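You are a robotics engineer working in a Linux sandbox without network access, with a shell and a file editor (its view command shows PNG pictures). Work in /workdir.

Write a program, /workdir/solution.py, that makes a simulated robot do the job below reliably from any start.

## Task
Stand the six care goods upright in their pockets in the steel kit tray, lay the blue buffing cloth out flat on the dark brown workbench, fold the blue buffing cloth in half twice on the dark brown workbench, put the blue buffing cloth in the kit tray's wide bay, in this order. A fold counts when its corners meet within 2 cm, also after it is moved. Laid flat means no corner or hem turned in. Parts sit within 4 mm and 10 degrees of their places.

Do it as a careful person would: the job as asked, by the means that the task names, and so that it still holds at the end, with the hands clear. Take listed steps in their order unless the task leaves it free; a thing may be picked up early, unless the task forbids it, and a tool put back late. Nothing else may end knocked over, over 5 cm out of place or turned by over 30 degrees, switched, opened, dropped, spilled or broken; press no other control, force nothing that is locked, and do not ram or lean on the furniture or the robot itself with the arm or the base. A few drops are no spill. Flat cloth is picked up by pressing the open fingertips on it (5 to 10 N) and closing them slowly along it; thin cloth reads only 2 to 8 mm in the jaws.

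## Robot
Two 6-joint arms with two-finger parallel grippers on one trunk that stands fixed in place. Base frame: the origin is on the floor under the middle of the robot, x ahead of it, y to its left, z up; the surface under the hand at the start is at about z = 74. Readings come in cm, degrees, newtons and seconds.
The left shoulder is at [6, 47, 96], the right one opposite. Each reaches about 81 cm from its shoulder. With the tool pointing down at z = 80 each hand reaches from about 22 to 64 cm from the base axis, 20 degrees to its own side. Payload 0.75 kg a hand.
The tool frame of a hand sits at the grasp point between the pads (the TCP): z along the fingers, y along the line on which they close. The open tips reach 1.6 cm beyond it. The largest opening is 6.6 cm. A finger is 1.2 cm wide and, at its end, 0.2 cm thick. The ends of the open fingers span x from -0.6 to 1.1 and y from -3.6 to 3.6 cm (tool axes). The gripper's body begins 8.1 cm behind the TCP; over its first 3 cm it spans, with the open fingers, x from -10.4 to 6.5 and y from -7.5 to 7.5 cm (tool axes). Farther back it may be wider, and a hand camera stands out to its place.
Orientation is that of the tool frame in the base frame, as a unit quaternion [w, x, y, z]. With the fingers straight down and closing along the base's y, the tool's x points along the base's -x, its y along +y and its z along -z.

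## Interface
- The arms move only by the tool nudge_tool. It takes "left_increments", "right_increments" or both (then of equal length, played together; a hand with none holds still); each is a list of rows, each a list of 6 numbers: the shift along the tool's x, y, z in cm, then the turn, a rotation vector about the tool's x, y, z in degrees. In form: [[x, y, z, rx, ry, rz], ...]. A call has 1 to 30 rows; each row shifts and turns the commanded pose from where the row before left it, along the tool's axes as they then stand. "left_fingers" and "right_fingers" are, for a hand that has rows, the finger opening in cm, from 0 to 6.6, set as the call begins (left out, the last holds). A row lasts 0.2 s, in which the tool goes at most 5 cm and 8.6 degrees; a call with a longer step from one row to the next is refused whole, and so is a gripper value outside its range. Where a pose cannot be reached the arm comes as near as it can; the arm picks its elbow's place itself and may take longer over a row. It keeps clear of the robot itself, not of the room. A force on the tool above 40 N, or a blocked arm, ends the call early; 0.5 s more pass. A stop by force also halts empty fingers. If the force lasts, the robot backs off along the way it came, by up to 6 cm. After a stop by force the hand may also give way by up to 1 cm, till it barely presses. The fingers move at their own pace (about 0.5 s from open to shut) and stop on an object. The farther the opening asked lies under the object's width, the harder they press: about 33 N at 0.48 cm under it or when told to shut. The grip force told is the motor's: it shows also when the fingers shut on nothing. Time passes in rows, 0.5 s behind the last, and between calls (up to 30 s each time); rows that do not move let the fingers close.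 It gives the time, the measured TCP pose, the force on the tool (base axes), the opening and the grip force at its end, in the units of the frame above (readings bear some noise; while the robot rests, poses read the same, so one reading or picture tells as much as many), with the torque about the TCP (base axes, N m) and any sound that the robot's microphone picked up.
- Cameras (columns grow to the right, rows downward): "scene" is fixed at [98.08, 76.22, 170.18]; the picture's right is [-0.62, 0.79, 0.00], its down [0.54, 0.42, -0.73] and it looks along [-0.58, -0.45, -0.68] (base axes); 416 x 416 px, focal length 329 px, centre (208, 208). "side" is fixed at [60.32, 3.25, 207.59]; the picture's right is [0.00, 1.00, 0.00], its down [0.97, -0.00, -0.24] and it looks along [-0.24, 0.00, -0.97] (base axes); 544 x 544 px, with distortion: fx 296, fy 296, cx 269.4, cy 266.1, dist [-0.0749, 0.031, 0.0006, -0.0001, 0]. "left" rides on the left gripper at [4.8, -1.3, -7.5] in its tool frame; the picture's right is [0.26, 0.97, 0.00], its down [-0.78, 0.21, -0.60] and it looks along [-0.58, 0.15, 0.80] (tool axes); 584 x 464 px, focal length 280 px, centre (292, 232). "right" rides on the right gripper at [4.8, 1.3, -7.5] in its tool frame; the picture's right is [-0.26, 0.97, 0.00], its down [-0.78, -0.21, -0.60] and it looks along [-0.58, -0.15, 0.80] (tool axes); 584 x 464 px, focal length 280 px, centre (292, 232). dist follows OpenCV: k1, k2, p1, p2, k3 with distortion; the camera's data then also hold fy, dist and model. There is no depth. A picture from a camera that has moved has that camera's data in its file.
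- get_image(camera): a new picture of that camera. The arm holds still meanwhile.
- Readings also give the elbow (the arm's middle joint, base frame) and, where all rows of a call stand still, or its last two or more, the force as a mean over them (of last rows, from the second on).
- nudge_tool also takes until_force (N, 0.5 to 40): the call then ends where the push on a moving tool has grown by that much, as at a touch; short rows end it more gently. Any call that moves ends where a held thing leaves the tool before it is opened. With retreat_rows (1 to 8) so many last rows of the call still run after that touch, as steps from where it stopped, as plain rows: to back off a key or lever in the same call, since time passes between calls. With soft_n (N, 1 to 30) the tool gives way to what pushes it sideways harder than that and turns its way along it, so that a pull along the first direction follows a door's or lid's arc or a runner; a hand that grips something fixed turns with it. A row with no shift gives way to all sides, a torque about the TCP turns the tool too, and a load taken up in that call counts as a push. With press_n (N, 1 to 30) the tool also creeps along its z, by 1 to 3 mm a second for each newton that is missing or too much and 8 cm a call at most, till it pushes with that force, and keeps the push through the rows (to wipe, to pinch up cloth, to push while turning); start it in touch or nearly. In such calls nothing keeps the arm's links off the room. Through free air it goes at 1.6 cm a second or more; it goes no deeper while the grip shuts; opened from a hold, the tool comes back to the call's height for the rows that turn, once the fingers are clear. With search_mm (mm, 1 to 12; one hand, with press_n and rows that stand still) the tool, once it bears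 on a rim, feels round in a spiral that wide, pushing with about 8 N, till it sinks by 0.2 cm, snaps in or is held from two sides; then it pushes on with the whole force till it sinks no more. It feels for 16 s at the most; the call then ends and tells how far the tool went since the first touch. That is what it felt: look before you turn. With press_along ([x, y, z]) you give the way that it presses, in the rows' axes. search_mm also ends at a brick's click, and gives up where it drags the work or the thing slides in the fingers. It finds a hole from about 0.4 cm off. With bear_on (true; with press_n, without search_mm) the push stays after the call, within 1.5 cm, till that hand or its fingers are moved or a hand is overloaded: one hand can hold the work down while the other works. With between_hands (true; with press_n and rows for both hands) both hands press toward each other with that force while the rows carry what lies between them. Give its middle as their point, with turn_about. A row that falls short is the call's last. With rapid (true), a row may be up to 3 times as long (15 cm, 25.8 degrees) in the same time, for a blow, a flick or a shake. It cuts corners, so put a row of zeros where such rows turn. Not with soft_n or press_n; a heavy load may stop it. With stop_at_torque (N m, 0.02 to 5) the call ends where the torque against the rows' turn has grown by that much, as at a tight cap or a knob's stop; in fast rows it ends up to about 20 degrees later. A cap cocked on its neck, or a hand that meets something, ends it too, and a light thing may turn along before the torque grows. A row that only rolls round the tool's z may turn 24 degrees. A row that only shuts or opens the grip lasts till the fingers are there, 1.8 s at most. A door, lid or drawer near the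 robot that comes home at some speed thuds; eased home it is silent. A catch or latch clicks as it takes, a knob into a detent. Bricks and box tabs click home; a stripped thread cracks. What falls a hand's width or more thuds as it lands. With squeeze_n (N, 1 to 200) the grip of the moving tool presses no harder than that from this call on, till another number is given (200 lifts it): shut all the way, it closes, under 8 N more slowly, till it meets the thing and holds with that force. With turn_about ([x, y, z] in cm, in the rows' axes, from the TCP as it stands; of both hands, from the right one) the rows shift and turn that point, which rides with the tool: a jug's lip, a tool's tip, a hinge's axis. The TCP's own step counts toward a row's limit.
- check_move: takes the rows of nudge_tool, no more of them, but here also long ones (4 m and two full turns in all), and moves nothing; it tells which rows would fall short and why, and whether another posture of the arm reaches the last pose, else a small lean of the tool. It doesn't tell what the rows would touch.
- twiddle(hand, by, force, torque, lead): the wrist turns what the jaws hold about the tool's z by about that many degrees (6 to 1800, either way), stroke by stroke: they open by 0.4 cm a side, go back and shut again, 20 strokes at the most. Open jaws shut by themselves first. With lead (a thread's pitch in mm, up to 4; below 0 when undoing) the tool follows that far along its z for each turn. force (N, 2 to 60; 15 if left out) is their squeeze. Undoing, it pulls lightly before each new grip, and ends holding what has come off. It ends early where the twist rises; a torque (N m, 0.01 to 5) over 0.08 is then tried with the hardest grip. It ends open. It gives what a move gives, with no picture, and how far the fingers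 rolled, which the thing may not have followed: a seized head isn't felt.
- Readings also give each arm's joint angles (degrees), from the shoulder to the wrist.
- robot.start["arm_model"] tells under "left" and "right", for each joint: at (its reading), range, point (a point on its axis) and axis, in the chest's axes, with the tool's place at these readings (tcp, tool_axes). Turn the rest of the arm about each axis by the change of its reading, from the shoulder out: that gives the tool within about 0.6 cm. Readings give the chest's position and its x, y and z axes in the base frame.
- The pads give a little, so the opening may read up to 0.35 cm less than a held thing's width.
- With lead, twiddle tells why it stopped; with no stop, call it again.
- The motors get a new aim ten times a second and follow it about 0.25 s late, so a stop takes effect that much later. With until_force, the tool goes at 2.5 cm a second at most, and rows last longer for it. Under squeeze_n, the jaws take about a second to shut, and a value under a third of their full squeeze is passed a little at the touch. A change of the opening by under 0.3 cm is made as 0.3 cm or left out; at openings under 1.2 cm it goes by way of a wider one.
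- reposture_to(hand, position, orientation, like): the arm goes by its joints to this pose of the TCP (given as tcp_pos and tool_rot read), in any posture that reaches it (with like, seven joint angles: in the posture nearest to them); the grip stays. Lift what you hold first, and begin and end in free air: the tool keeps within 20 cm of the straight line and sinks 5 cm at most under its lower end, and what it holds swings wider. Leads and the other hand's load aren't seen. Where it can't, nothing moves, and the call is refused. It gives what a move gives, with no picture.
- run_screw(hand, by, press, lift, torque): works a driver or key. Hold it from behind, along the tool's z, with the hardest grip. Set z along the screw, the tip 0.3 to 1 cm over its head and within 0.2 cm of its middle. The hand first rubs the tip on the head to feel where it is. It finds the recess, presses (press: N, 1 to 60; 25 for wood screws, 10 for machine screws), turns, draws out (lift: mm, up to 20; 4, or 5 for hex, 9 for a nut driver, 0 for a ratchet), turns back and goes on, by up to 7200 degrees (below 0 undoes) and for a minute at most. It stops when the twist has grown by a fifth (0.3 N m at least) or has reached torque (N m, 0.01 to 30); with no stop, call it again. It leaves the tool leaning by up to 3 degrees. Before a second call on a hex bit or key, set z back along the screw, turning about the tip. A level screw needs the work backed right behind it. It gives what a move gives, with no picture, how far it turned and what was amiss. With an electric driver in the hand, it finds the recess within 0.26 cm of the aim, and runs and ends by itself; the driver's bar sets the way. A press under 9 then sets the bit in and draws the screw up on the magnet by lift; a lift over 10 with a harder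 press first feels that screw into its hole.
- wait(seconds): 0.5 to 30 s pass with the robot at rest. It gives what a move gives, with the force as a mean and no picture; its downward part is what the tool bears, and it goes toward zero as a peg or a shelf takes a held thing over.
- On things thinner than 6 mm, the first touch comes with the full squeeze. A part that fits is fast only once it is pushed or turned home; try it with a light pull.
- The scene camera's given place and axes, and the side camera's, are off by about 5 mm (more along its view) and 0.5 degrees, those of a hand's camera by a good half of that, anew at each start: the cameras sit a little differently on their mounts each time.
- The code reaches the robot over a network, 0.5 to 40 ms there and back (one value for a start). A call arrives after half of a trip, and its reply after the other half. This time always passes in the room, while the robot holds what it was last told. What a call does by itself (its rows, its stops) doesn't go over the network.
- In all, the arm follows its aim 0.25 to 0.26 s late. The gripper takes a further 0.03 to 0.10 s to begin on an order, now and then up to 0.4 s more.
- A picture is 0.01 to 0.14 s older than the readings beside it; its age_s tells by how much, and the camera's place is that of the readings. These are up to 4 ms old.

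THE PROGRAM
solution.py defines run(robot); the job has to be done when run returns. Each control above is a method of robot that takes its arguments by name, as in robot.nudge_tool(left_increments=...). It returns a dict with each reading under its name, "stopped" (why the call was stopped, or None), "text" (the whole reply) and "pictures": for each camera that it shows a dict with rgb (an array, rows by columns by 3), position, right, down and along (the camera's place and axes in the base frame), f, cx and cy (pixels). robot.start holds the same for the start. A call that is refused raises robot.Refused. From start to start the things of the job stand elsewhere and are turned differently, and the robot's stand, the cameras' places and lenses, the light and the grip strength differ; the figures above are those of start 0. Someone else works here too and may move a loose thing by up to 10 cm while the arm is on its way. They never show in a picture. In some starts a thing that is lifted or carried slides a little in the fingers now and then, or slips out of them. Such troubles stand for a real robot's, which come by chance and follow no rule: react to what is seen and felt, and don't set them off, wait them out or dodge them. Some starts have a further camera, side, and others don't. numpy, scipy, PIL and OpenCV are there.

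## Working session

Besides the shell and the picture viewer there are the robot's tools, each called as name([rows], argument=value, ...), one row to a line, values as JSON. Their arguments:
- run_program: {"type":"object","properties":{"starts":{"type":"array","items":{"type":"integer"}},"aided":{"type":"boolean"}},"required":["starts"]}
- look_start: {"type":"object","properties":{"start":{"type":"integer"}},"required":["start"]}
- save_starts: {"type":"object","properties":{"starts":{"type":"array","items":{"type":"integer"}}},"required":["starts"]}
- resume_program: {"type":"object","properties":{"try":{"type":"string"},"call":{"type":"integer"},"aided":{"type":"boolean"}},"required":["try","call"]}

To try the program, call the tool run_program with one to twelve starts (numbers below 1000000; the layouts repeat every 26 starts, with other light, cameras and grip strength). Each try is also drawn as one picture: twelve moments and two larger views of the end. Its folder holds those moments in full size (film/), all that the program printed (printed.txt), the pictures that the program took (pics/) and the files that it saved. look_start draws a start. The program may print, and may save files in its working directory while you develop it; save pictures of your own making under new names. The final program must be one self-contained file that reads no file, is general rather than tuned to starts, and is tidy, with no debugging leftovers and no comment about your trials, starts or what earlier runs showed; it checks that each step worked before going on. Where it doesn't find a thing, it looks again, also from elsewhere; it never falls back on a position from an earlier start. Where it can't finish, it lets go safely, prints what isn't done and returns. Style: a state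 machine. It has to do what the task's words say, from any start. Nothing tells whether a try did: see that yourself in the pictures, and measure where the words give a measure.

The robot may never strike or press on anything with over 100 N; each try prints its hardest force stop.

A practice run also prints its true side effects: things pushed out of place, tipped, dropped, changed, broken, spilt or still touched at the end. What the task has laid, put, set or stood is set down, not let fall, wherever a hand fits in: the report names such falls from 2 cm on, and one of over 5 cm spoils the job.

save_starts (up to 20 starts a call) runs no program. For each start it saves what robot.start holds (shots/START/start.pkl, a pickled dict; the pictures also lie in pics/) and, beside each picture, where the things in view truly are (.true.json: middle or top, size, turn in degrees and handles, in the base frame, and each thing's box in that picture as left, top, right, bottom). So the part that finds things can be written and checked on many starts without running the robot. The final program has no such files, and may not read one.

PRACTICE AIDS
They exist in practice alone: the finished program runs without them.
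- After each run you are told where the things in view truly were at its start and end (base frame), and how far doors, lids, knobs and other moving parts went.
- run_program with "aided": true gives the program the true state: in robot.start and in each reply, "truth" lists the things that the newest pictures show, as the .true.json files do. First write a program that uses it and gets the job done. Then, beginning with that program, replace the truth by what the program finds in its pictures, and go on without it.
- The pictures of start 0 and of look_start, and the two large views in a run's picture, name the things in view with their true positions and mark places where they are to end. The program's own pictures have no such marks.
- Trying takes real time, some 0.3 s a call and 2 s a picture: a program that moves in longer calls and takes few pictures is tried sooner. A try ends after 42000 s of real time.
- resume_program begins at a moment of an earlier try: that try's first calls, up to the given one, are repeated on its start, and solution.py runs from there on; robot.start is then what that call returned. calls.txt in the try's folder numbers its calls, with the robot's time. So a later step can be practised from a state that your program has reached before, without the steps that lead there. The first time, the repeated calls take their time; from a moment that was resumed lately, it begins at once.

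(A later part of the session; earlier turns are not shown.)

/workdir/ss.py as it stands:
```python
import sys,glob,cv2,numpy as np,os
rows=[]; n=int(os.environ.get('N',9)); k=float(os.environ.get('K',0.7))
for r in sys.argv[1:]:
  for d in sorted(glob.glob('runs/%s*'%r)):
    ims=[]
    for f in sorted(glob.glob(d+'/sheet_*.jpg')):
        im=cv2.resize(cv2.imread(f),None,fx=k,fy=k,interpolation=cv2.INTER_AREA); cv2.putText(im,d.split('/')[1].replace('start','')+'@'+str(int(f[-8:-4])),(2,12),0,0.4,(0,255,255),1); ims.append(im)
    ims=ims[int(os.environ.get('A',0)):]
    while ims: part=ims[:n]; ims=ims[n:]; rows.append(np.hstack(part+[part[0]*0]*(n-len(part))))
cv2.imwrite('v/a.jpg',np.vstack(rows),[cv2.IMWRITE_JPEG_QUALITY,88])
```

```bash
cd /workdir && N=9 K=0.68 python3 ss.py 125_ && for d in runs/125_*; do echo $d; grep -E "TRUE decide|SPREAD|PULL|VERDICT|TROUBLE" $d/out.txt | cut -c1-200 | grep -v VERDICT | head -24; done
```

```text
runs/125_start12
[62 129s] TRUE decide open 0.19 top 81.4 [[42.4, 6.4, 0.1], [51.9, 7.4, 0.1], [44.2, 7.2, 3.4], [29.3, 20.2, 0.1]] gaps [ 3.8  8.4  9.6 19.  20.  26. ] level 26.0
[62 129s] SPREAD area 227 []
[62 129s] PULL [array([51.8 ,  7.64, 74.  ])] left [38.5 11. ] 90 1 spin 117 cost 1.5
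[86 178s] TRUE decide open 0.37 top 78.5 [[33.7, 21.8, 0.2], [34.4, 34.5, 0.1], [28.1, 9.7, 0.1], [42.9, -1.7, 0.1]] gaps [12.7 13.3 18.7 25.2 25.6 37.2] level 37.2
[86 178s] SPREAD area 429 [(7.5, array([40., 31.]), array([44., -5.])), (10.8, array([35., 34.]), array([44., -5.])), (11.2, array([32., 33.]), array([44., -5.]))]
[125 247s] TRUE decide open 0.52 top 76.5 [[36.6, 7.5, 0.1], [52.5, 18.6, 0.1], [32.0, -13.5, 0.1], [50.3, -23.8, 0.1]] gaps [19.4 21.  21.5 34.2 38.1 42.5] level 42.5
[125 247s] SPREAD area 623 [(1.9, array([ 32., -14.]), array([53., 18.])), (3.2, array([ 32., -14.]), array([56., 15.])), (9.5, array([37.,  8.]), array([ 51., -27.]))]
[160 306s] TRUE decide open 0.95 top 76.1 [[55.2, 7.8, 0.6], [26.9, 9.9, 0.2], [24.8, -29.4, 0.1], [50.9, -28.3, 2.1]] gaps [26.2 28.4 36.4 39.4 45.2 48. ] level 48.0
[160 306s] SPREAD area 1124 [(0.8, array([ 25., -29.]), array([27.,  9.])), (1.6, array([55.,  8.]), array([ 52., -30.])), (6.2, array([27.,  9.]), array([55.,  8.]))]
[196 362s] TRUE decide open 0.98 top 75.4 [[56.3, 9.2, 0.6], [27.3, 11.3, 0.1], [25.3, -28.0, 0.1], [51.0, -27.0, 1.4]] gaps [25.8 29.1 36.6 39.4 45.1 48.4] level 48.4
[196 362s] SPREAD area 1151 [(0.6, array([ 25., -28.]), array([27., 11.])), (2.4, array([56.,  9.]), array([ 52., -29.])), (5.8, array([27., 11.]), array([56.,  9.]))]
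[232 423s] TRUE decide open 1.0 top 75.4 [[55.8, 7.0, 0.7], [28.0, 6.5, 0.1], [24.4, -30.8, 0.1], [50.2, -29.5, 1.4]] gaps [25.9 27.8 36.9 37.5 42.3 49.1] level 49.1
[232 423s] SPREAD area 1167 [(1.3, array([ 24., -31.]), array([26.,  7.])), (2.8, array([56.,  7.]), array([ 51., -32.])), (3.4, array([ 24., -31.]), array([29.,  9.]))]
[268 484s] TRUE decide open 1.0 top 75.4 [[54.9, 10.2, 0.6], [27.6, 8.5, 0.1], [26.1, -29.9, 0.2], [51.9, -26.8, 1.4]] gaps [26.  27.4 37.1 38.4 42.9 49.4] level 49.4
[268 484s] SPREAD area 1169 [(1.5, array([ 26., -30.]), array([26.,  8.])), (2.2, array([ 26., -30.]), array([28., 10.])), (2.9, array([55., 10.]), array([ 53., -29.]))]
[304 543s] TRUE decide open 0.99 top 75.5 [[54.2, 9.8, 0.5], [26.2, 7.6, 0.1], [25.8, -30.7, 0.1], [51.5, -27.2, 1.5]] gaps [26.  28.1 37.1 38.3 43.  49.5] level 49.5
runs/125_start20
[63 144s] TRUE decide open 0.19 top 80.4 [[44.4, -18.6, 0.1], [53.9, -16.5, 0.1], [45.6, -18.4, 4.3], [28.8, -6.8, 0.2]] gaps [ 4.4  9.5  9.7 19.6 20.8 26.9] level 26.9
[63 144s] SPREAD area 225 []
[63 144s] PULL [array([28.  , -9.19, 74.  ])] right [ 37. -19.] 96 1 spin -88 cost 0.8
[85 183s] TRUE decide open 0.41 top 77.7 [[34.2, -31.1, 0.1], [50.4, -37.2, 0.1], [30.4, -9.1, 0.1], [35.8, 2.5, 0.1]] gaps [12.8 17.3 22.3 33.6 34.5 42.3] level 42.3
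[85 183s] SPREAD area 476 [(8.0, array([ 33., -34.]), array([37.,  2.])), (8.6, array([ 33., -34.]), array([33.,  2.])), (10.1, array([29., -8.]), array([ 50., -37.]))]
[120 249s] TRUE decide open 0.62 top 76.7 [[31.2, -17.2, 0.4], [57.6, -28.4, 0.1], [38.3, 3.1, 0.6], [50.2, 15.7, 0.1]] gaps [17.3 21.5 28.7 36.9 38.  44.7] level 44.7
[120 249s] SPREAD area 736 [(6.1, array([ 31., -17.]), array([51., 18.])), (6.4, array([ 31., -17.]), array([56., 13.])), (8.1, array([ 31., -17.]), array([ 57., -28.]))]
[156 312s] TRUE decide open 0.61 top 76.4 [[32.1, -15.5, 0.5], [57.8, -28.5, 0.1], [39.5, 4.7, 0.3], [51.8, 16.8, 0.1]] gaps [17.3 21.5 28.8 37.8 37.9 45.7] level 45.7
[156 312s] SPREAD area 717 [(5.2, array([39.,  5.]), array([ 57., -28.])), (6.2, array([ 32., -16.]), array([50., 17.])), (6.6, array([ 32., -16.]), array([58., 13.]))]
[156 312s] PULL [array([ 31.81, -15.61,  74.  ])] right [ 37.  -17.5] 90 -1 spin 74 cost 0.7
[184 364s] TRUE decide open 0.53 top 77.0 [[38.7, -36.0, 0.1], [40.7, -18.1, 0.1], [43.4, 8.9, 0.1], [23.9, -2.8, 0.1]] gaps [18.  22.7 22.7 27.1 36.3 45.1] level 45.1
[184 364s] SPREAD area 599 [(5.0, array([23., -1.]), array([ 38., -35.])), (6.4, array([22., -4.]), array([ 38., -35.])), (8.1, array([ 32., -31.]), array([23., -1.]))]
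[222 430s] TRUE decide open 0.81 top 76.8 [[38.7, -34.0, 0.2], [52.9, -20.0, 0.1], [52.7, 10.6, 0.1], [24.5, 2.1, 0.1]] gaps [19.9 29.5 30.6 36.  38.8 46.7] level 46.7
[222 430s] SPREAD area 928 [(3.8, array([24.,  2.]), array([ 38., -33.])), (5.9, array([24.,  2.]), array([52., 10.])), (7.0, array([52., 10.]), array([ 58., -17.]))]
[259 493s] TRUE decide open 0.94 top 76.3 [[37.9, -32.8, 0.4], [61.3, -22.9, 0.1], [47.5, 11.3, 0.1], [22.9, 3.4, -0.5]] gaps [25.4 25.8 36.9 39.2 45.1 46.5] level 46.5
[259 493s] SPREAD area 1089 [(2.4, array([48., 13.]), array([ 60., -23.])), (3.2, array([ 37., -32.]), array([23.,  4.])), (9.6, array([23.,  4.]), array([48., 13.]))]
[301 563s] TRUE decide open 0.99 top 75.1 [[32.9, -23.0, 0.6], [60.7, -21.0, 0.1], [60.2, 17.4, 0.1], [31.2, 15.9, 0.1]] gaps [27.9 29.  38.4 38.9 47.2 48.8] level 48.8
[329 623s] TRUE decide open 0.5 top 75.5 [[46.9, -41.7, 0.1], [47.0, -40.9, 0.1], [39.0, -3.0, 0.1], [37.6, -4.8, 0.3]] gaps [ 0.8  2.3 37.3 38.1 38.7 39.5] level 39.5
[361 663s] TRUE decide open 0.27 top 77.3 [[39.6, -1.0, 2.3], [39.3, -0.9, 1.0], [39.3, -3.5, 0.1], [37.9, -5.3, 0.2]] gaps [1.3 2.3 2.8 3.3 4.7 5.1] level 4.6
runs/125_start3
[65 156s] TRUE decide open 0.21 top 79.8 [[42.4, 3.3, 0.2], [51.1, 3.1, 0.1], [43.5, 2.1, 2.5], [34.1, 20.3, 1.3]] gaps [ 2.8  8.   8.7 18.9 20.5 24.2] level 24.2
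[65 156s] SPREAD area 234 []
[65 156s] PULL [array([33.88, 19.6 , 74.  ])] left [38.5 11. ] 90 1 spin -5 cost 0.7
[85 201s] TRUE decide open 0.36 top 78.6 [[44.1, -3.9, 0.1], [41.3, -5.1, 0.1], [36.9, 14.2, 1.0], [31.5, 27.0, 0.3]] gaps [ 3.  13.9 19.5 19.8 33.4 33.6] level 33.6
[85 201s] SPREAD area 443 [(9.3, array([41., -5.]), array([35., 32.])), (10.3, array([31.,  2.]), array([35., 32.])), (11.2, array([35., 32.]), array([44., -4.]))]
[124 268s] TRUE decide open 0.39 top 77.1 [[55.3, -26.8, 1.8], [32.8, -17.3, 0.6], [42.2, 1.2, 0.1], [48.1, 10.3, 0.7]] gaps [10.9 20.8 24.5 31.  31.6 37.8] level 37.8
[124 268s] SPREAD area 467 [(5.0, array([ 33., -17.]), array([56., 11.])), (7.8, array([ 33., -17.]), array([49., 10.])), (8.2, array([56., 11.]), array([ 56., -26.]))]
[160 331s] TRUE decide open 0.41 top 77.4 [[54.5, -22.2, 0.1], [32.1, -9.1, 0.3], [42.5, 5.3, 0.1], [47.6, 14.4, 0.1]] gaps [10.4 17.8 26.  28.2 30.  37.2] level 37.2
[160 331s] SPREAD area 477 [(5.6, array([33., -9.]), array([56., 16.])), (8.4, array([56., 16.]), array([ 55., -22.])), (9.9, array([33., -9.]), array([48., 14.]))]
[160 331s] PULL [array([42.83,  4.77, 74.  ])] left [38.5 11. ] 90 1 spin -61 cost 1.2
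[183 384s] TRUE decide open 0.4 top 77.5 [[54.5, -22.2, 0.1], [32.2, -9.0, 0.4], [44.2, 3.5, 0.1], [47.1, 13.8, 0.1]] gaps [10.7 17.3 25.9 27.2 27.7 36.8] level 36.8
[183 384s] SPREAD area 501 [(7.2, array([33., -9.]), array([55., 16.])), (7.3, array([55., 16.]), array([ 56., -22.])), (10.0, array([48., 13.]), array([ 56., -22.]))]
[217 444s] TRUE decide open 0.44 top 77.2 [[57.3, -25.9, 0.1], [33.4, -14.9, 0.7], [43.7, 1.0, 0.1], [43.4, 6.8, 0.1]] gaps [ 5.8 19.  23.9 26.3 30.1 35.5] level 35.5
[217 444s] SPREAD area 519 [(4.0, array([ 34., -15.]), array([54., 12.])), (6.6, array([54., 12.]), array([ 57., -26.])), (12.3, array([ 34., -15.]), array([ 57., -26.]))]
[257 511s] TRUE decide open 0.41 top 78.9 [[47.3, -5.1, 0.1], [22.2, -16.0, 0.9], [21.4, 10.9, -0.5], [32.8, 12.3, 0.2]] gaps [11.5 22.6 26.9 27.4 30.2 30.4] level 30.4
[257 511s] SPREAD area 470 [(7.4, array([ 22., -17.]), array([30., 22.])), (9.2, array([30., 22.]), array([47., -6.])), (9.5, array([22., 10.]), array([47., -6.]))]
[257 511s] PULL [array([47. , -5.7, 74. ])] right [ 41.5 -19. ] 102 -1 spin -83 cost 0.9
[276 549s] TRUE decide open 0.37 top 78.3 [[46.2, -35.4, 0.1], [38.3, -18.9, 0.1], [49.0, -1.9, 0.9], [45.4, -1.7, 0.4]] gaps [ 3.6 18.3 18.6 20.1 33.6 33.7] level 33.7
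[276 549s] SPREAD area 440 [(3.7, array([49., -2.]), array([ 48., -37.])), (5.2, array([ 45., -39.]), array([33., -3.])), (5.7, array([ 42., -37.]), array([33., -3.]))]
[311 608s] TRUE decide open 0.53 top 76.9 [[54.4, -16.5, 0.1], [31.4, -4.1, 1.8], [60.4, 19.3, 0.1], [57.3, 19.5, 2.0]] gaps [ 3.6 26.2 35.  36.2 36.3 37.3] level 37.3
runs/125_start9
[58 130s] TRUE decide open 0.21 top 80.1 [[47.0, -6.1, 0.1], [55.7, -5.1, 0.1], [48.6, -6.2, 4.7], [32.0, 3.9, 0.1]] gaps [ 4.9  8.5  8.8 18.  20.  25.4] level 25.4
[58 130s] SPREAD area 255 []
[58 130s] PULL [array([30.45,  1.  , 74.  ])] right [ 40.  -17.5] 90 -1 spin 83 cost 0.9
[83 179s] TRUE decide open 0.5 top 77.1 [[42.9, -2.4, 0.8], [33.4, 4.9, 0.1], [51.6, -23.6, 0.1], [38.7, -38.0, 0.1]] gaps [12.  19.3 22.9 33.8 35.9 43.2] level 43.2
[83 179s] SPREAD area 586 [(7.3, array([51., -2.]), array([ 41., -40.])), (7.3, array([ 38., -38.]), array([51., -2.])), (10.1, array([33.,  4.]), array([ 51., -24.]))]
[117 236s] TRUE decide open 0.41 top 77.2 [[37.4, -5.6, 0.1], [52.1, 8.6, 0.3], [54.0, -23.9, 0.1], [57.8, -36.0, 0.7]] gaps [12.7 20.4 24.7 32.6 36.6 45. ] level 45.0
[117 236s] SPREAD area 483 [(2.4, array([38., -5.]), array([ 58., -37.])), (5.7, array([ 50., -35.]), array([38., -5.])), (15.3, array([57.,  6.]), array([ 58., -37.]))]
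[153 301s] TRUE decide open 0.7 top 77.4 [[27.9, 13.1, 0.1], [55.1, 7.5, 1.3], [41.7, -27.5, 1.1], [31.4, -24.3, 2.5]] gaps [10.9 27.8 37.5 37.6 39.7 42.9] level 42.9
[153 301s] SPREAD area 826 [(3.2, array([55.,  8.]), array([ 41., -27.])), (5.8, array([ 28., -25.]), array([28., 13.])), (6.9, array([ 25., -19.]), array([28., 13.]))]
[153 301s] PULL [array([ 41.36, -27.2 ,  74.  ])] right [ 43.  -17.5] 102 -1 spin -6 cost 0.3
[163 315s] TROUBLE pull the right hand does not get hold of the cloth
[173 330s] TRUE decide open 0.69 top 77.4 [[27.9, 13.2, 0.1], [55.2, 7.2, 1.3], [42.7, -25.9, 0.4], [31.4, -24.3, 2.4]] gaps [11.6 28.  35.4 37.7 39.5 41.8] level 41.8
[173 330s] SPREAD area 811 [(4.2, array([55.,  8.]), array([ 42., -26.])), (5.5, array([ 28., -25.]), array([28., 13.])), (6.3, array([ 26., -20.]), array([28., 13.]))]
[173 330s] PULL [array([28.  , 12.93, 74.  ])] right [ 43. -19.] 102 1 spin -30 cost 0.5
[194 375s] TRUE decide open 0.45 top 76.5 [[36.4, 2.4, 0.1], [42.9, -13.9, 0.1], [43.0, -43.4, 0.1], [52.0, -29.8, 1.0]] gaps [16.3 17.5 18.3 29.5 35.8 46.3] level 46.3
[194 375s] SPREAD area 505 [(7.4, array([ 37., -41.]), array([43., -2.])), (12.0, array([43., -2.]), array([ 43., -43.])), (12.7, array([34.,  1.]), array([ 52., -30.]))]
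[232 438s] TRUE decide open 0.54 top 75.9 [[53.6, 13.4, 1.4], [40.3, -2.0, 0.4], [55.1, -35.5, 0.3], [33.8, -18.8, 0.1]] gaps [18.  20.4 27.1 36.6 37.8 48.9] level 48.9
[232 438s] SPREAD area 628 [(3.0, array([ 34., -19.]), array([54., 14.])), (4.0, array([ 34., -19.]), array([56., 10.])), (9.6, array([ 55., -35.]), array([ 34., -19.]))]
[268 500s] TRUE decide open 0.97 top 75.5 [[29.2, 14.6, 0.2], [57.5, 9.9, 0.1], [53.4, -28.8, 0.2], [24.4, -24.5, 0.1]] gaps [28.7 29.3 38.9 39.4 47.7 49.7] level 49.7
[290 546s] TRUE decide open 0.5 top 75.9 [[40.6, -4.6, 0.1], [40.7, -5.5, 0.3], [44.8, -44.7, 0.2], [44.1, -44.2, 0.3]] gaps [ 0.9  0.9 38.8 39.4 39.8 40.3] level 40.3
[320 586s] TRUE decide open 0.26 top 77.7 [[40.9, -4.8, 0.1], [41.4, -5.5, 0.2], [39.5, -3.5, 1.3], [40.6, -8.7, 1.1]] gaps [0.9 2.3 3.  3.4 4.  5.3] level 5.3
```

View /workdir/v/a.jpg

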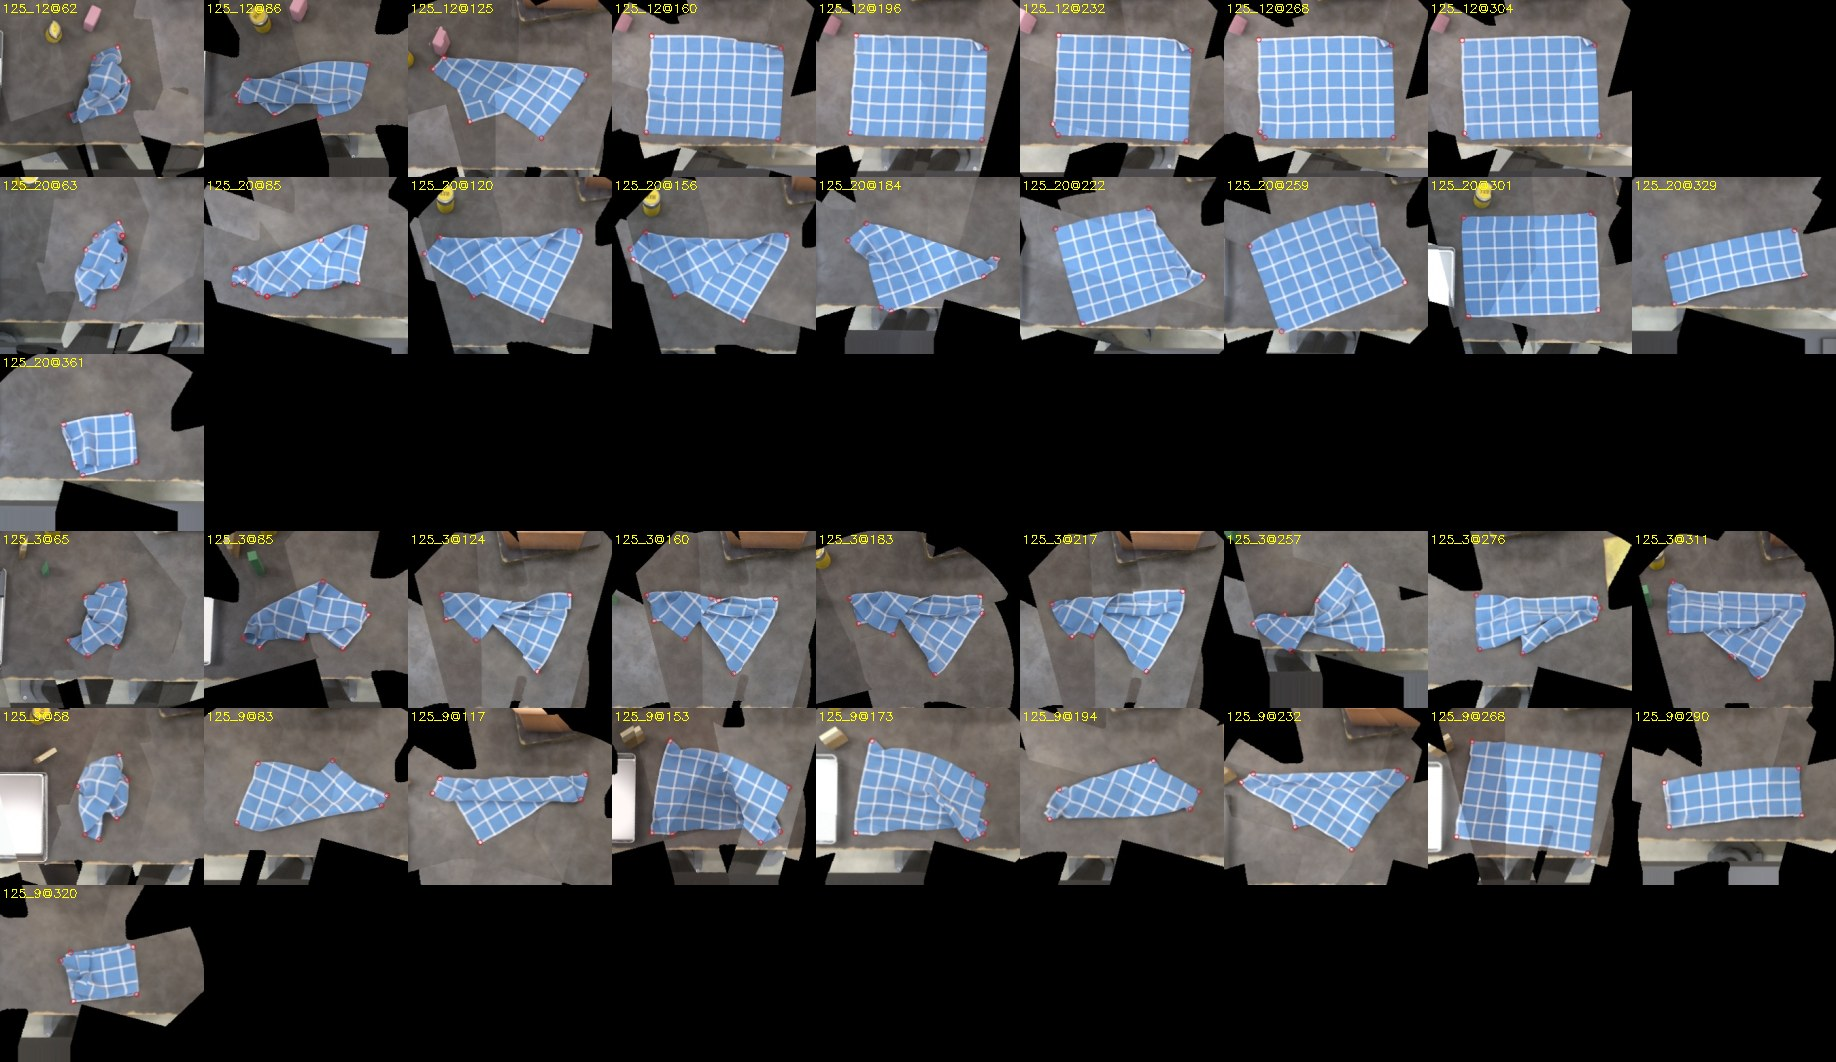

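```bash
cd /workdir && awk '/^\[160 /,/^\[183 /' runs/125_start3/out.txt | cut -c1-170; sed -n 160,184p runs/125_start3/calls.txt | cut -c1-200; cat src/c_arm.py | sed -n 150,372p
```

```text
[160 331s] TRUE decide open 0.41 top 77.4 [[54.5, -22.2, 0.1], [32.1, -9.1, 0.3], [42.5, 5.3, 0.1], [47.6, 14.4, 0.1]] gaps [10.4 17.8 26.  28.2 30.  37.2] level 37.2
[160 331s]   views 3
[160 331s]   shape [23.   38.55] [9.89 5.12]
[160 331s] VERDICT spread
[160 331s] KEPT spread
[160 331s] SPREAD area 477 [(5.6, array([33., -9.]), array([56., 16.])), (8.4, array([56., 16.]), array([ 55., -22.])), (9.9, array([33., -9.]), array([48., 14.]))]
[160 331s] PULL [array([42.83,  4.77, 74.  ])] left [38.5 11. ] 90 1 spin -61 cost 1.2
[163 343s]   offset [-0.13 -0.22] misfit 0.7 cloth 34
[165 346s]   pressed left lean 6.0 [ 0.  -0.1  0.1] F 11.0
[167 348s] EXTRA nudge_tool {'stopped in row 3 (left hand)': 'the held thing left the tool; the commanded pose is now the measured one'}
[167 348s] STOPPED nudge_tool stopped in row 3 (left hand): the held thing left the tool; the commanded pose is now the measured one
[168 349s]   pinched left 0.09
[171 364s]   iron [True]
[183 384s] TRUE decide open 0.4 top 77.5 [[54.5, -22.2, 0.1], [32.2, -9.0, 0.4], [44.2, 3.5, 0.1], [47.1, 13.8, 0.1]] gaps [10.7 17.3 25.9 27.2 27.7 36.8] level 36.8
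160 330.7 s get_image
161 336.7 s nudge_tool
162 342.6 s nudge_tool
163 342.6 s get_image
164 344.1 s nudge_tool
165 345.6 s nudge_tool
166 347.0 s nudge_tool
167 348.2 s nudge_tool
168 348.9 s reposture_to
169 355.5 s nudge_tool
170 357.3 s nudge_tool
171 363.9 s nudge_tool
172 365.2 s nudge_tool
173 366.5 s nudge_tool
174 367.8 s nudge_tool
175 368.5 s nudge_tool
176 370.8 s nudge_tool
177 371.6 s nudge_tool
178 376.7 s nudge_tool
179 376.7 s get_image
180 380.0 s nudge_tool
181 380.0 s get_image
182 383.5 s nudge_tool
183 383.5 s get_image
184 386.2 s nudge_tool
    def row_to(self, aim):
        """The row that takes the command to the joint aim."""
        pose = self.model.forward(aim)
        step = self.command.inverse() @ pose
        self.command, self.aim = pose, aim
        return [float(v) for v in (*step.p, *turn_of(step.R))]

    def rows_along(self, joints):
        rows = []
        for q in joints:
            self.drift = np.clip(self.drift + (q - self.goal) / 0.15, -1, 1)
            self.goal = q
            rows.append(self.row_to(self.aim_for(q, self.drift)))
        return rows

    def line(self, poses, step, count=None, seed=None):
        """Joints along straight lines from the present goal through the poses, or None."""
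        q = self.goal if seed is None else seed
        here, joints = self.tool_at(q), []
        for pose in poses:
            pieces = count or self.pieces(here, pose, step)
            for share in np.arange(1, pieces + 1) / pieces:
                q, before = self.joints_for(here.toward(pose, share), q), q
                if q is None or np.abs(q - before).max() > 40:
                    return None
                joints.append(q)
            here = pose
        return joints

    @staticmethod
    def pieces(here, there, step):
        twist = here.twist_to(there)
        return max(1, int(np.ceil(max(norm(twist[:3]) / step, norm(twist[3:]) / min(7.0, 3.5 * step)))))

    def sweep(self, q, seed=None):
        """Joints along a straight line in joint space, in steps that a row allows."""
        start = self.goal if seed is None else seed
        probes = [self.model.forward(start + (q - start) * share) for share in np.linspace(0, 1, 7)]
        count = 6 * max(norm(a.twist_to(b)[:3]) / 3.8 for a, b in zip(probes, probes[1:]))
        count = int(np.ceil(max(count, 6 * max(norm(a.twist_to(b)[3:]) / 7 for a, b in zip(probes, probes[1:])), 1)))
        return [start + (q - start) * share for share in np.arange(1, count + 1) / count]


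class Body:
    """The robot: moves of one or both arms, grips and pictures."""

    def __init__(self, robot):
        self.robot = robot
        self.left, self.right = Arm("left", robot.start), Arm("right", robot.start)
        self.arms = (self.left, self.right)
        self.fixed_cameras = [name for name in ("side", "scene") if name in robot.start["pictures"]]
        self.bench_tints = {}

    def other(self, arm):
        return self.right if arm is self.left else self.left

    def note(self, reply):
        for arm in self.arms:
            arm.note(reply)

    def synchronise(self, arm, lift=0.0):
        """Make the command a known pose again, close to where the arm stands."""
        for rise in (lift, lift + 1.5, lift + 4.0):
            q = arm.model.inverse(arm.read.shifted(rise * UP), arm.q)
            if q is None:
                continue
            aim = arm.aim_for(q, np.zeros(6))
            pose = arm.model.forward(aim)
            like = np.insert(aim, 2, 0.0).tolist()
            try:
                self.note(self.robot.reposture_to(hand=arm.side, position=pose.p.tolist(),
                                                  orientation=to_quaternion(pose.R), like=like))
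            except self.robot.Refused:
                continue
            arm.command, arm.aim, arm.goal, arm.drift = pose, aim, q, np.zeros(6)
            return
        arm.goal, arm.drift = arm.q.copy(), np.zeros(6)
        arm.aim = arm.aim_for(arm.q, arm.drift)
        arm.command = arm.model.forward(arm.aim)

    def send(self, rows, fingers=None, **options):
        """Play rows, given for each arm, together; raises Slip if a call ends early."""
        length = max(len(own) for own in rows.values())
        for first in range(0, length, 30):
            call = dict(options)
            for arm, own in rows.items():
                call[arm.side + "_increments"] = (own + [[0.0] * 6] * (length - len(own)))[first:first + 30]
                if fingers is not None:
                    call[arm.side + "_fingers"] = float(fingers)
            try:
                reply = self.robot.nudge_tool(**call)
                self.note(reply)
                stopped = reply["stopped"] or next((key for key in reply if "out of reach" in key), None)
            except self.robot.Refused as refusal:
                stopped = str(refusal)
            if stopped:
                for arm in rows:
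                    self.synchronise(arm, 0.5)
                raise Slip(stopped)

    def follow(self, joints, fingers=None, free=True, **options):
        """Take each arm along its list of joint readings."""
        before = {arm: arm.q for arm in joints}
        self.send({arm: arm.rows_along(path) for arm, path in joints.items()}, fingers, **options)
        if free:
            for arm in joints:
                arm.learn_give(np.abs(arm.q - before[arm]) > 1.5)

    def move(self, arm, poses, step=3.0, fingers=None, free=True):
        """Take the tool along straight lines through the poses."""
        joints = arm.line(poses, step)
        if joints is None:
            raise Trouble("the %s hand cannot go there" % arm.side)
        self.follow({arm: joints}, fingers, free)

    def move_both(self, poses, step=3.0, fingers=None, free=True):
        """Take several tools along straight lines through their poses, in step with each other."""
        joints = {arm: [arm.goal] for arm in poses}
        for stage in zip(*poses.values()):
            count = max(arm.pieces(arm.tool_at(joints[arm][-1]), pose, step) for arm, pose in zip(poses, stage))
            for arm, pose in zip(poses, stage):
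                part = arm.line([pose], step, count, joints[arm][-1])
                if part is None:
                    raise Trouble("the %s hand cannot go there" % arm.side)
                joints[arm] += part
        self.follow({arm: path[1:] for arm, path in joints.items()}, fingers, free)

    def travel(self, arm, q, clear=87.0, fingers=None):
        """Swing the arm by its joints to q, raising it on the way so that the gripper stays above `clear`."""
        if q is None:
            raise Trouble("the %s hand cannot go there" % arm.side)
        lowest = lambda joints: arm.tool_at(joints).apply(GRIPPER)[:, 2].min()
        clear = min(clear, lowest(arm.goal) - 0.3, lowest(q) - 0.3)
        for raised in (0, 6, 12, 18, 26, 36):
            middle = (arm.goal + q) / 2 - vec(0, raised, 0, 0, 0, 0)
            path = arm.sweep(middle) + arm.sweep(q, middle) if raised else arm.sweep(q)
            if min(lowest(joints) for joints in path) >= clear:
                break
        self.follow({arm: path}, fingers)

    def park(self, arm):
        """Take the hand up and out to its own side."""
        pose = Pose(vec(24, 66 * arm.sign, 106), pointing_down(45 * arm.sign))
        if norm(arm.tool.p - pose.p) > 5:
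            self.rise(arm)
            self.travel(arm, arm.joints_for(pose, np.zeros(6)))

    def rise(self, arm, clear=85.0):
        """Lift the hand straight up until the whole gripper is above `clear`."""
        tool = arm.tool_at(arm.goal)
        lacking = clear - tool.apply(GRIPPER)[:, 2].min()
        if lacking > 0.5:
            joints = arm.line([tool.shifted(lacking * UP)], 2.5) or arm.sweep(arm.goal - vec(0, lacking * 1.2, 0, 0, 0, 0))
            self.follow({arm: joints}, free=False)

    def settle(self, arms, tolerance, tries=4):
        """Work against friction until each tool is within `tolerance` of its goal."""
        for _ in range(tries):
            rows = {}
            for arm in arms:
                miss = arm.goal - arm.q
                if norm(arm.tool.apply([0, 0, 3]) - arm.tool_at(arm.goal).apply([0, 0, 3])) > tolerance:
                    turned = (np.abs(miss) > 0.12) & (miss * arm.drift < 0)
                    wanted = np.where(turned, np.sign(miss), arm.drift)
                    aim = arm.aim + np.clip(miss, -3, 3) * 0.9 + 0.6 * arm.give[:, 1] * (wanted - arm.drift)
                    arm.drift = wanted
                    rows[arm] = [arm.row_to(aim)]
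            if not rows:
                return
            self.send(rows)

    def fingers(self, arms, opening, **options):
        """Open or shut the fingers, with the joints eased first so that the jolt does not move them on."""
        for arm in arms:
            arm.drift = np.zeros(6)
        self.send({arm: [arm.row_to(arm.aim_for(arm.goal, arm.drift))] for arm in arms})
        self.set_fingers(arms, opening, **options)

    def set_fingers(self, arms, opening, **options):
        self.send({arm: [[0.0] * 6] for arm in arms}, opening, **options)

    def wait(self, seconds):
        self.note(self.robot.wait(seconds=seconds))

    def picture(self, camera):
        view = View(self.robot.get_image(camera=camera)["pictures"][camera])
        tints = self.bench_tints.setdefault(camera, [])
        if len(tints) < 12:
            tints += [tint for tint in [view.measure_bench()] if tint is not None]
        if tints:
            view.bench_tint = np.median(tints, axis=0)
        return view

    def look(self, arm):
        """A picture from a hand's camera at its calibrated pose, with the fingers masked."""
        view = self.picture(arm.side)
        view.q = arm.q.copy()
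        view.pose = arm.camera_at(arm.q)[0]
        tool = arm.tool
        for side in (-1, 1):
            view.hide(tool.apply(finger_points(side, arm.opening)), 18 if arm.mount is arm.given_mount else 6)
        return view


def fit_mount(arm, views):
    """The camera's true place on the gripper, from the open fingers' outline in several pictures."""
    view = copy.copy(views[0])
    brightest = np.percentile([v.shade for v in views], 80, axis=0).astype(np.float32)
    points, tangents, outward = finger_edges(OPEN)
    fault = np.zeros(6)
    for reach in (24, 14, 8, 4, 3):
        view.pose = arm.given_mount.moved(fault)
        pixels, normals = view.normals(points, tangents, outward)
        steps, values = profiles(brightest, pixels, normals, reach + 1)
        offsets, found = peaks(steps[1:-1], values[:, 2:] - values[:, :-2], 0.05, 0.4, np.diff(np.exp(values))[:, 1:])
        edges = pixels + offsets[:, None] * normals

        def misses(x):
            seen = view.pixels(arm.given_mount.moved(x).local(points))
            return ((seen - edges) * normals).sum(1)[found] / (reach / 4)

        fault = robust_fit(misses, fault, spread(0.3, 0.3, 0.4, 0.3, 0.3, 0.3))[0]
    return arm.given_mount.moved(fault)
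```

```bash
cd /workdir && cat src/j_job.py
```

```text
# ---------------------------------------------------------------- the job

# x, y, z, heading of the camera, lean
SURVEY_POSES = ((42, 20, 106, -25, 20), (40, 50, 106, 10, 20), (40, 8, 108, -90, 10), (34, 8, 108, -150, -15))
MORE_SURVEY_POSES = ((50, 35, 104, 0, 10), (36, 50, 106, -90, 0), (40, 20, 106, 90, 0), (36, 30, 106, 180, -10))
RIGHT_POSES = ((40, -12, 104, 45, 0), (36, -25, 102, -40, -10), (40, -14, 102, 140, 0), (44, -4, 100, 30, 30),
               (34, -18, 106, -110, 0))


class Machine:
    """A state machine. Each state is a method that returns the next one; after trouble, `recover` names it."""

    def __init__(self):
        self.attempts = collections.Counter()

    def run(self, state):
        while state:
            try:
                state = state()
            except Trouble as trouble:
                state = self.recover(state, trouble)

    def attempt(self, what, limit):
        """Count a try at something; false once it has been tried too often."""
        self.attempts[what] += 1
        return self.attempts[what] <= limit


class Job(Machine):
    """Gets to know the bench and the arms, and stands the goods in their pockets."""

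    def __init__(self, robot):
        super().__init__()
        self.body = Body(robot)
        self.left, self.right = self.body.arms
        self.calibration = self.world = self.grain = self.blank = None
        self.transfer = self.held = None

    def visit(self, arm, poses):
        """Look from those of the poses, all high above the bench, that are in reach."""
        views = []
        for x, y, z, yaw, lean in poses:
            q = arm.joints_for(Pose([x, y, z], pointing_down(yaw, lean)), np.zeros(6))
            if q is not None:
                self.body.travel(arm, q, fingers=OPEN)
                views.append(self.body.look(arm))
        return views

    # getting to know the bench and the arms

    def wake(self):
        for arm in self.body.arms:
            self.body.synchronise(arm)
        return self.find_tray

    def guess_tray(self):
        """The tray's rough place by the fixed cameras, or by the left hand's if they do not show it well."""
        for arm in self.body.arms:
            self.body.park(arm)
        guesses = [search_tray(self.body.picture(camera)) for camera in self.body.fixed_cameras]
        if max(score for score, _ in guesses) < 0.3 or not self.attempt("tray by the fixed cameras", 2):
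            self.attempts["tray by the fixed cameras"] = 0
            guesses = [search_tray(view) for view in self.visit(self.left, MORE_SURVEY_POSES)]
        return max(guesses, key=lambda guess: guess[0])[1]

    def find_tray(self):
        for arm in self.body.arms:
            arm.errors[:] = 0
        self.calibration = Calibration(self.body.arms, self.guess_tray())
        return self.calibrate_left

    def calibrate_left(self):
        """Learn the left arm's faults from how it sees the tray from several sides."""
        arm, calibration = self.left, self.calibration
        self.blank = self.body.look(arm)
        views, options, good = [self.blank], calibration.viewpoints(arm, self.blank), 0
        while good < 5:
            if not options or len(views) > good + 3:
                raise Trouble("the tray is not where it was seen")
            q, _ = options.pop(int(np.argmax([calibration.gain(arm, *option) for option in options])))
            self.body.travel(arm, q, fingers=OPEN)
            views.append(self.body.look(arm))
            align_view(views[-1], calibration.tray)
            share, information = fit_view(views[-1], calibration.tray)
            good += share > 0.7 and calibration.add(arm, views[-1], information)
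        arm.mount = fit_mount(arm, views)
        self.world = World(calibration.tray)
        return self.survey

    def calibrate_right(self):
        """Learn the right arm's faults from the bench's mottle, as the left hand's camera charted it."""
        arm = self.right
        self.body.park(self.left)
        views, good = self.visit(arm, RIGHT_POSES), 0
        for view in views:
            view.pose = arm.camera_at(view.q)[0]
            matches, information = fit_to_bench(view, self.grain)
            good += matches >= 12 and self.calibration.add(arm, view, information, of_tray=False)
        if good < 3:
            raise Trouble("the right hand's camera does not know the bench again")
        arm.mount = fit_mount(arm, views)
        self.body.park(arm)
        return self.choose

    def locate_tray(self):
        """Look at the whole tray with the empty left hand, and find it anew if it has been moved. Returns the view."""
        arm, world = self.left, self.world
        self.body.park(self.right)
        for tries in range(4):
            places = list(itertools.islice(arm.viewpoints(world.tray.apply([STRIP / 2, 0, FOAM]), (28, 33, 38), 87), 8))
            if not places:
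                break
            self.body.travel(arm, places[tries * 3 % len(places)], fingers=OPEN)
            view = self.body.look(arm)
            world.tray_touched()
            if world.track_tray(view):
                return view
            world.move_tray(search_tray(view, world.tray.p[:2] - 34, world.tray.p[:2] + 34)[1])
            world.tray_touched(3)
            if world.track_tray(view):
                return view
            world.move_tray(self.guess_tray())
        raise Trouble("the tray is not found")

    # the goods

    def seated(self, view, pocket):
        """The good that a view shows standing in a pocket, or None."""
        world, view = self.world, copy.copy(view)
        thing = world.in_pocket(pocket)
        seat, distance = thing.pose, norm(thing.middle - view.pose.p)
        for other in world.things:
            if other.pocket not in (None, pocket) and norm(other.middle - view.pose.p) < distance:
                view.hide(other.points, 2)
        if view.shows(view.project(thing.points[thing.points[:, 2] > FOAM])).mean() < 0.5:
            return None
        thing.fit(view, np.eye(3), (0.2, 0.2, 0.4, 2, 2, 2), 0.5)
        miss = seat.twist_to(thing.pose)
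        P('  seated', pocket, '%.2f %.2f' % (thing.score, thing.sharpness), miss)
        least = 0.3 if any(other.pocket == pocket and other.checked for other in world.things) else 0.62
        return thing if thing.score > least and norm(miss[:2]) < 0.7 and miss[2] < 0.6 and norm(miss[3:5]) < 9 else None

    def identify(self, views):
        """Work out from the views which goods stand in their pockets and where the others are."""
        world = self.world
        world.things = [world.in_pocket(pocket, True) for pocket in range(len(POCKETS))
                        if any(self.seated(view, pocket) for view in views)]
        for name, kind in KINDS.items():
            placed = [thing for thing in world.things if thing.kind is kind]
            lacking, loose = sum(pocket[0] == name for pocket in POCKETS) - len(placed), []
            for upright in (True, False):
                if sum(thing.score > 0.8 for thing in loose) < lacking:
                    for level, view in itertools.product((BENCH, FLOOR, FOAM), views):
                        loose += spot(view, kind, lambda p: world.on_bench(p) and world.level_at(p) == level, level, upright)
                    loose = distinct([thing for thing in loose if thing.score > 0.6
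                                      and all(norm(thing.middle - other.middle) > 3 for other in placed)], views)
            world.things += loose[:lacking]

    def survey(self):
        """Find the tray and all the goods, in their pockets or not."""
        views = [self.locate_tray()] + self.visit(self.left, SURVEY_POSES)
        if self.grain is None:
            grains = [bench_grain(view) for view in views]
            self.grain = sum(grain for grain, _ in grains) / np.maximum(sum(bare for _, bare in grains), 1)
        self.identify(views)
        if len(self.world.things) < len(POCKETS):
            views += self.visit(self.left, MORE_SURVEY_POSES)
            self.identify(views)
        self.world.chart(views)
        for t in self.world.things: P(t.kind.name, t.pocket, round(t.score, 2), t.middle, round(heading(t.pose.R[:, 0])), t.upright)
        return self.choose if self.right.mount is not self.right.given_mount else self.calibrate_right

    def choose(self):
        loose = [thing for thing in self.world.things if thing.pocket is None and self.attempts[thing.kind.name] < 14]
        self.transfer = plan_next(self.world, self.body.arms, loose)
        if self.transfer is None:
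            done = sum(thing.pocket is not None for thing in self.world.things) == len(POCKETS)
            return None if done or not self.attempt("look for more goods", 2) else self.survey
        self.attempts[self.transfer.thing.kind.name] += 1
        t = self.transfer; P('PLAN', t.thing.kind.name, t.arm.side, 'lean', t.lean, 'askew', t.askew, 'width', t.width, 'pocket', t.pocket, t.thing.middle, '->', t.target.p, 'cost %.1f' % t.cost)
        return self.approach

    def approach(self):
        """Bring the open hand near the thing and look at it closely."""
        transfer, body = self.transfer, self.body
        arm, thing = transfer.arm, transfer.thing
        body.park(body.other(arm))
        body.rise(arm)
        body.travel(arm, transfer.viewpoint(self.blank), 85, transfer.wide)
        view, before = body.look(arm), thing.pose
        others = spot(view, thing.kind, lambda p: norm(p - thing.middle) < 4, thing.points[:, 2].min(), thing.upright)
        thing.refit(view)
        P('  close look %.2f' % thing.score, before.twist_to(thing.pose), [round(o.score, 2) for o in others])
        if others and others[0].score > max(thing.score + 0.03, 0.7):
            thing.pose = others[0].pose
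            return self.choose
        if thing.score < 0.55:
            raise Trouble("the %s is not where it was seen" % thing.kind.name)
        if any(arm.joints_for(tool, transfer.joints) is None for tool in transfer.way_in()):
            return self.choose
        return self.grip

    def grip(self):
        """Lower the fingers round the thing, shut them and lift it a little."""
        transfer, body = self.transfer, self.body
        arm, thing = transfer.arm, transfer.thing
        high, standoff, tool = transfer.way_in()
        body.travel(arm, arm.joints_for(high, transfer.joints), 85)
        body.move(arm, [standoff], 2.0)
        body.settle([arm], 0.4)
        view = body.look(arm)
        P('  standoff %.2f %.2f' % (view.shows(view.project(thing.points)).mean(), thing.agreement(view)))
        if view.shows(view.project(thing.points)).mean() > 0.5 and thing.agreement(view) < 0.35:
            raise Trouble("the %s is not under the hand" % thing.kind.name)
        body.move(arm, [tool], 1.0)
        before = thing.pose
        thing.fit(body.look(arm), np.eye(3), (1, 1, 0.2, 0.3, 0.3, 5 * bool(thing.kind.symmetry) + 0.1), 0.6)
        P('  at grasp %.2f %.2f' % (thing.score, thing.sharpness), before.twist_to(thing.pose), 'tool miss', arm.tool.twist_to(thing.pose @ transfer.approach))
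        if thing.score < 0.45:
            raise Trouble("the %s is not between the fingers" % thing.kind.name)
        tool = thing.pose @ transfer.approach
        if norm(arm.tool.p - tool.p) > 0.3 and arm.joints_for(tool) is not None:
            body.move(arm, [tool], 0.6, free=False)
            body.settle([arm], 0.3)
        body.fingers([arm], 0.0, squeeze_n=thing.kind.squeeze)
        P('  gripped', arm.opening, arm.grip, arm.tool.twist_to(tool))
        if not transfer.width - 0.6 < arm.opening < transfer.width + 0.5 + abs(transfer.askew) / 20:
            raise Trouble("the fingers did not close on the %s" % thing.kind.name)
        if transfer.askew:
            thing.pose = resting(thing.kind, about_z(transfer.askew) @ thing.pose.R, thing.middle[:2]).pose
            return self.release
        self.held = transfer.grasp.inverse()
        body.move(arm, [arm.tool_at(arm.goal).shifted(3.0 * UP)], 1.0, free=False)
        self.look_at_held()
        return self.carry

    def holds(self):
        return self.held is not None and self.transfer.arm.opening > self.transfer.width - 0.7

    def look_at_held(self):
        """Measure how the thing sits in the fingers; returns the view."""
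        arm, kind = self.transfer.arm, self.transfer.thing.kind
        if not self.holds():
            raise Trouble("the %s has left the fingers" % kind.name)
        view, tool = self.body.look(arm), arm.tool
        thing = Thing(kind, tool @ self.held).refit_held(view, tool)
        before = self.held
        if thing.score > 0.45:
            self.held = tool.inverse() @ thing.pose
        LOG[-1]['held'] = (kind.name, thing.pose.p, thing.pose.R)
        P('  held %.2f %.2f' % (thing.score, thing.sharpness), before.twist_to(self.held), arm.opening)
        view.hide(thing.points, 5)
        return view

    def carry(self):
        transfer = self.transfer
        arm = transfer.arm
        end = (transfer.target @ self.held.inverse()).shifted((3.6 if transfer.pocket is not None else 2.0) * UP)
        joints = arm.line(transfer.path(self.world, arm.tool_at(arm.goal), end, self.held), 2.2)
        if joints is None:
            high = arm.joints_for(end.shifted(6 * UP), np.zeros(6))
            if high is None:
                raise Trouble("the %s hand cannot carry the %s there" % (arm.side, transfer.thing.kind.name))
            self.body.rise(arm, 90)
            self.body.travel(arm, high, 90)
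            self.body.move(arm, [end], 2.0)
        else:
            self.body.follow({arm: joints})
        return self.set_down if transfer.pocket is None else self.seat

    def set_down(self):
        """Stand the held thing on the bench."""
        transfer, body = self.transfer, self.body
        arm, kind = transfer.arm, transfer.thing.kind
        self.look_at_held()
        tool = transfer.target @ self.held.inverse()
        body.move(arm, [tool.shifted(1.0 * UP)], 1.2)
        body.settle([arm], 0.3)
        body.move(arm, [tool.shifted(-0.35 * UP)], 0.4, free=False)
        transfer.thing.pose = resting(kind, transfer.target.R, (arm.tool @ self.held).apply(kind.middle)[:2]).pose
        P('  set down', (arm.tool @ self.held).p, arm.force)
        return self.release

    def seat(self):
        """Line the held thing up over its pocket by sight and ease it in, a corner first."""
        transfer, body, world = self.transfer, self.body, self.world
        arm, place = transfer.arm, world.tray.inverse() @ transfer.target
        tool_for = lambda pose: seat @ pose @ self.held.inverse()
        straight = lambda height: tool_for(Pose(height * UP, np.eye(3)))
        height = lambda: seat.local((arm.tool @ self.held).p)[2]
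        seat = transfer.target
        for tries in range(5):
            world.tray_touched(1.0 if tries else 0.5)
            sighting = world.track_tray(self.look_at_held())
            for rise in (7, 12):
                if (not sighting or sighting[1] > 0.12) and arm.joints_for(straight(rise)) is not None:
                    body.move(arm, [straight(rise)], 2.0)
                    sighting = world.track_tray(self.look_at_held()) or sighting
            if not sighting:
                raise Trouble("the tray is not where it was seen")
            seat, transfer.target = sighting[0] @ place, world.tray @ place
            entries = transfer.entries(world, self.held)
            if not entries:
                break
            above, *inward = entries[tries // 2 % len(entries)]
            body.move(arm, [tool_for(above.shifted(0.8 * UP))], 1.6)
            body.move(arm, [tool_for(above)], 0.5)
            sighting = world.track_tray(self.look_at_held()) or sighting
            seat = sighting[0] @ place
            P('  ABOVE', len(entries), turn_of(above.R), (seat.inverse() @ arm.tool @ self.held).twist_to(above), 'doubt %.2f' % sighting[1])
            body.move(arm, [tool_for(inward[0])], 0.3, free=False)
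            P('  DIP', (seat.inverse() @ arm.tool @ self.held).twist_to(inward[0]), arm.force)
            body.move(arm, [tool_for(pose) for pose in inward[1:]], 0.35, free=False)
            self.look_at_held()
            P('  UPRIGHT', (seat.inverse() @ arm.tool @ self.held).twist_to(inward[-1]), arm.force)
            if height() < 1.55 and (arm.tool @ self.held).R[2, 2] > 0.985:
                lowest = max(0.05, FOAM + 0.1 - straight(0).apply(finger_points(1, 0))[:, 2].min())
                body.move(arm, [straight(0.7), straight(min(lowest, 0.7))], 0.4, free=False)
                P('  HOME %.2f' % lowest, (seat.inverse() @ arm.tool @ self.held).p, arm.force)
                if height() < lowest + 0.6:
                    transfer.thing.pose, transfer.thing.pocket = transfer.target, transfer.pocket
                    return self.release
            body.move(arm, [arm.tool_at(arm.goal).shifted(2.4 * UP)], 0.6, free=False)
        raise Trouble("the %s does not go into its pocket" % transfer.thing.kind.name)

    def release(self):
        """Let go and back off; what was put in a pocket is checked."""
        transfer, body = self.transfer, self.body
        arm = transfer.arm
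        body.fingers([arm], transfer.wide if transfer.pocket is None else transfer.loose)
        self.held = None
        body.move(arm, [transfer.standoff(arm.tool_at(arm.goal))], 1.2, free=False)
        body.rise(arm)
        if transfer.pocket is not None:
            body.fingers([arm], OPEN)
            close = body.look(arm)
            views = (close, self.locate_tray())
            P('  TRUE', [(t['centre'], t['yaw'], t['tilt']) for t in true(transfer.thing.kind.name)], self.world.tray.p)
            if not any(self.seated(view, transfer.pocket) for view in views):
                raise Trouble("the %s does not sit in its pocket" % transfer.thing.kind.name)
            transfer.thing.checked = True
        return self.choose

    def put_aside(self):
        """Stand the held thing somewhere on the bench, to be taken anew."""
        transfer = copy.copy(self.transfer)
        arm = transfer.arm
        foot = (arm.tool @ self.held).apply(transfer.thing.kind.points)[:, 2].min()
        self.body.move(arm, [arm.tool_at(arm.goal).shifted(max(RIM + 0.4 - foot, 0) * UP)], 0.8, free=False)
        self.look_at_held()
        transfer.thing.pose, transfer.joints = arm.tool @ self.held, arm.goal
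        transfer.grasp = transfer.approach = self.held.inverse()
        transfer = plan_standing(self.world, [transfer], self.left.shoulder[:2])
        if transfer is None:
            raise Trouble("there is no place to stand the %s" % self.transfer.thing.kind.name)
        self.transfer = transfer
        return self.carry

    # when a step fails

    def recover(self, state, trouble):
        P('TROUBLE', state.__name__, trouble)
        if not self.attempt("trouble", 14):
            return None
        if self.holds():
            return self.put_aside
        return self.back_off

    def back_off(self):
        """Open the hands, lift them clear and look at everything anew."""
        self.held = None
        for arm in self.body.arms:
            if arm.tool.p[2] < 90 and self.transfer and arm is self.transfer.arm:
                self.body.fingers([arm], max(arm.opening, self.transfer.loose))
            self.body.rise(arm)
        return self.survey if self.world else self.find_tray

    def finish(self):
        P('DONE', [t.pocket for t in self.world.things])
        for arm in self.body.arms:
            self.body.rise(arm)
            self.body.park(arm)
```

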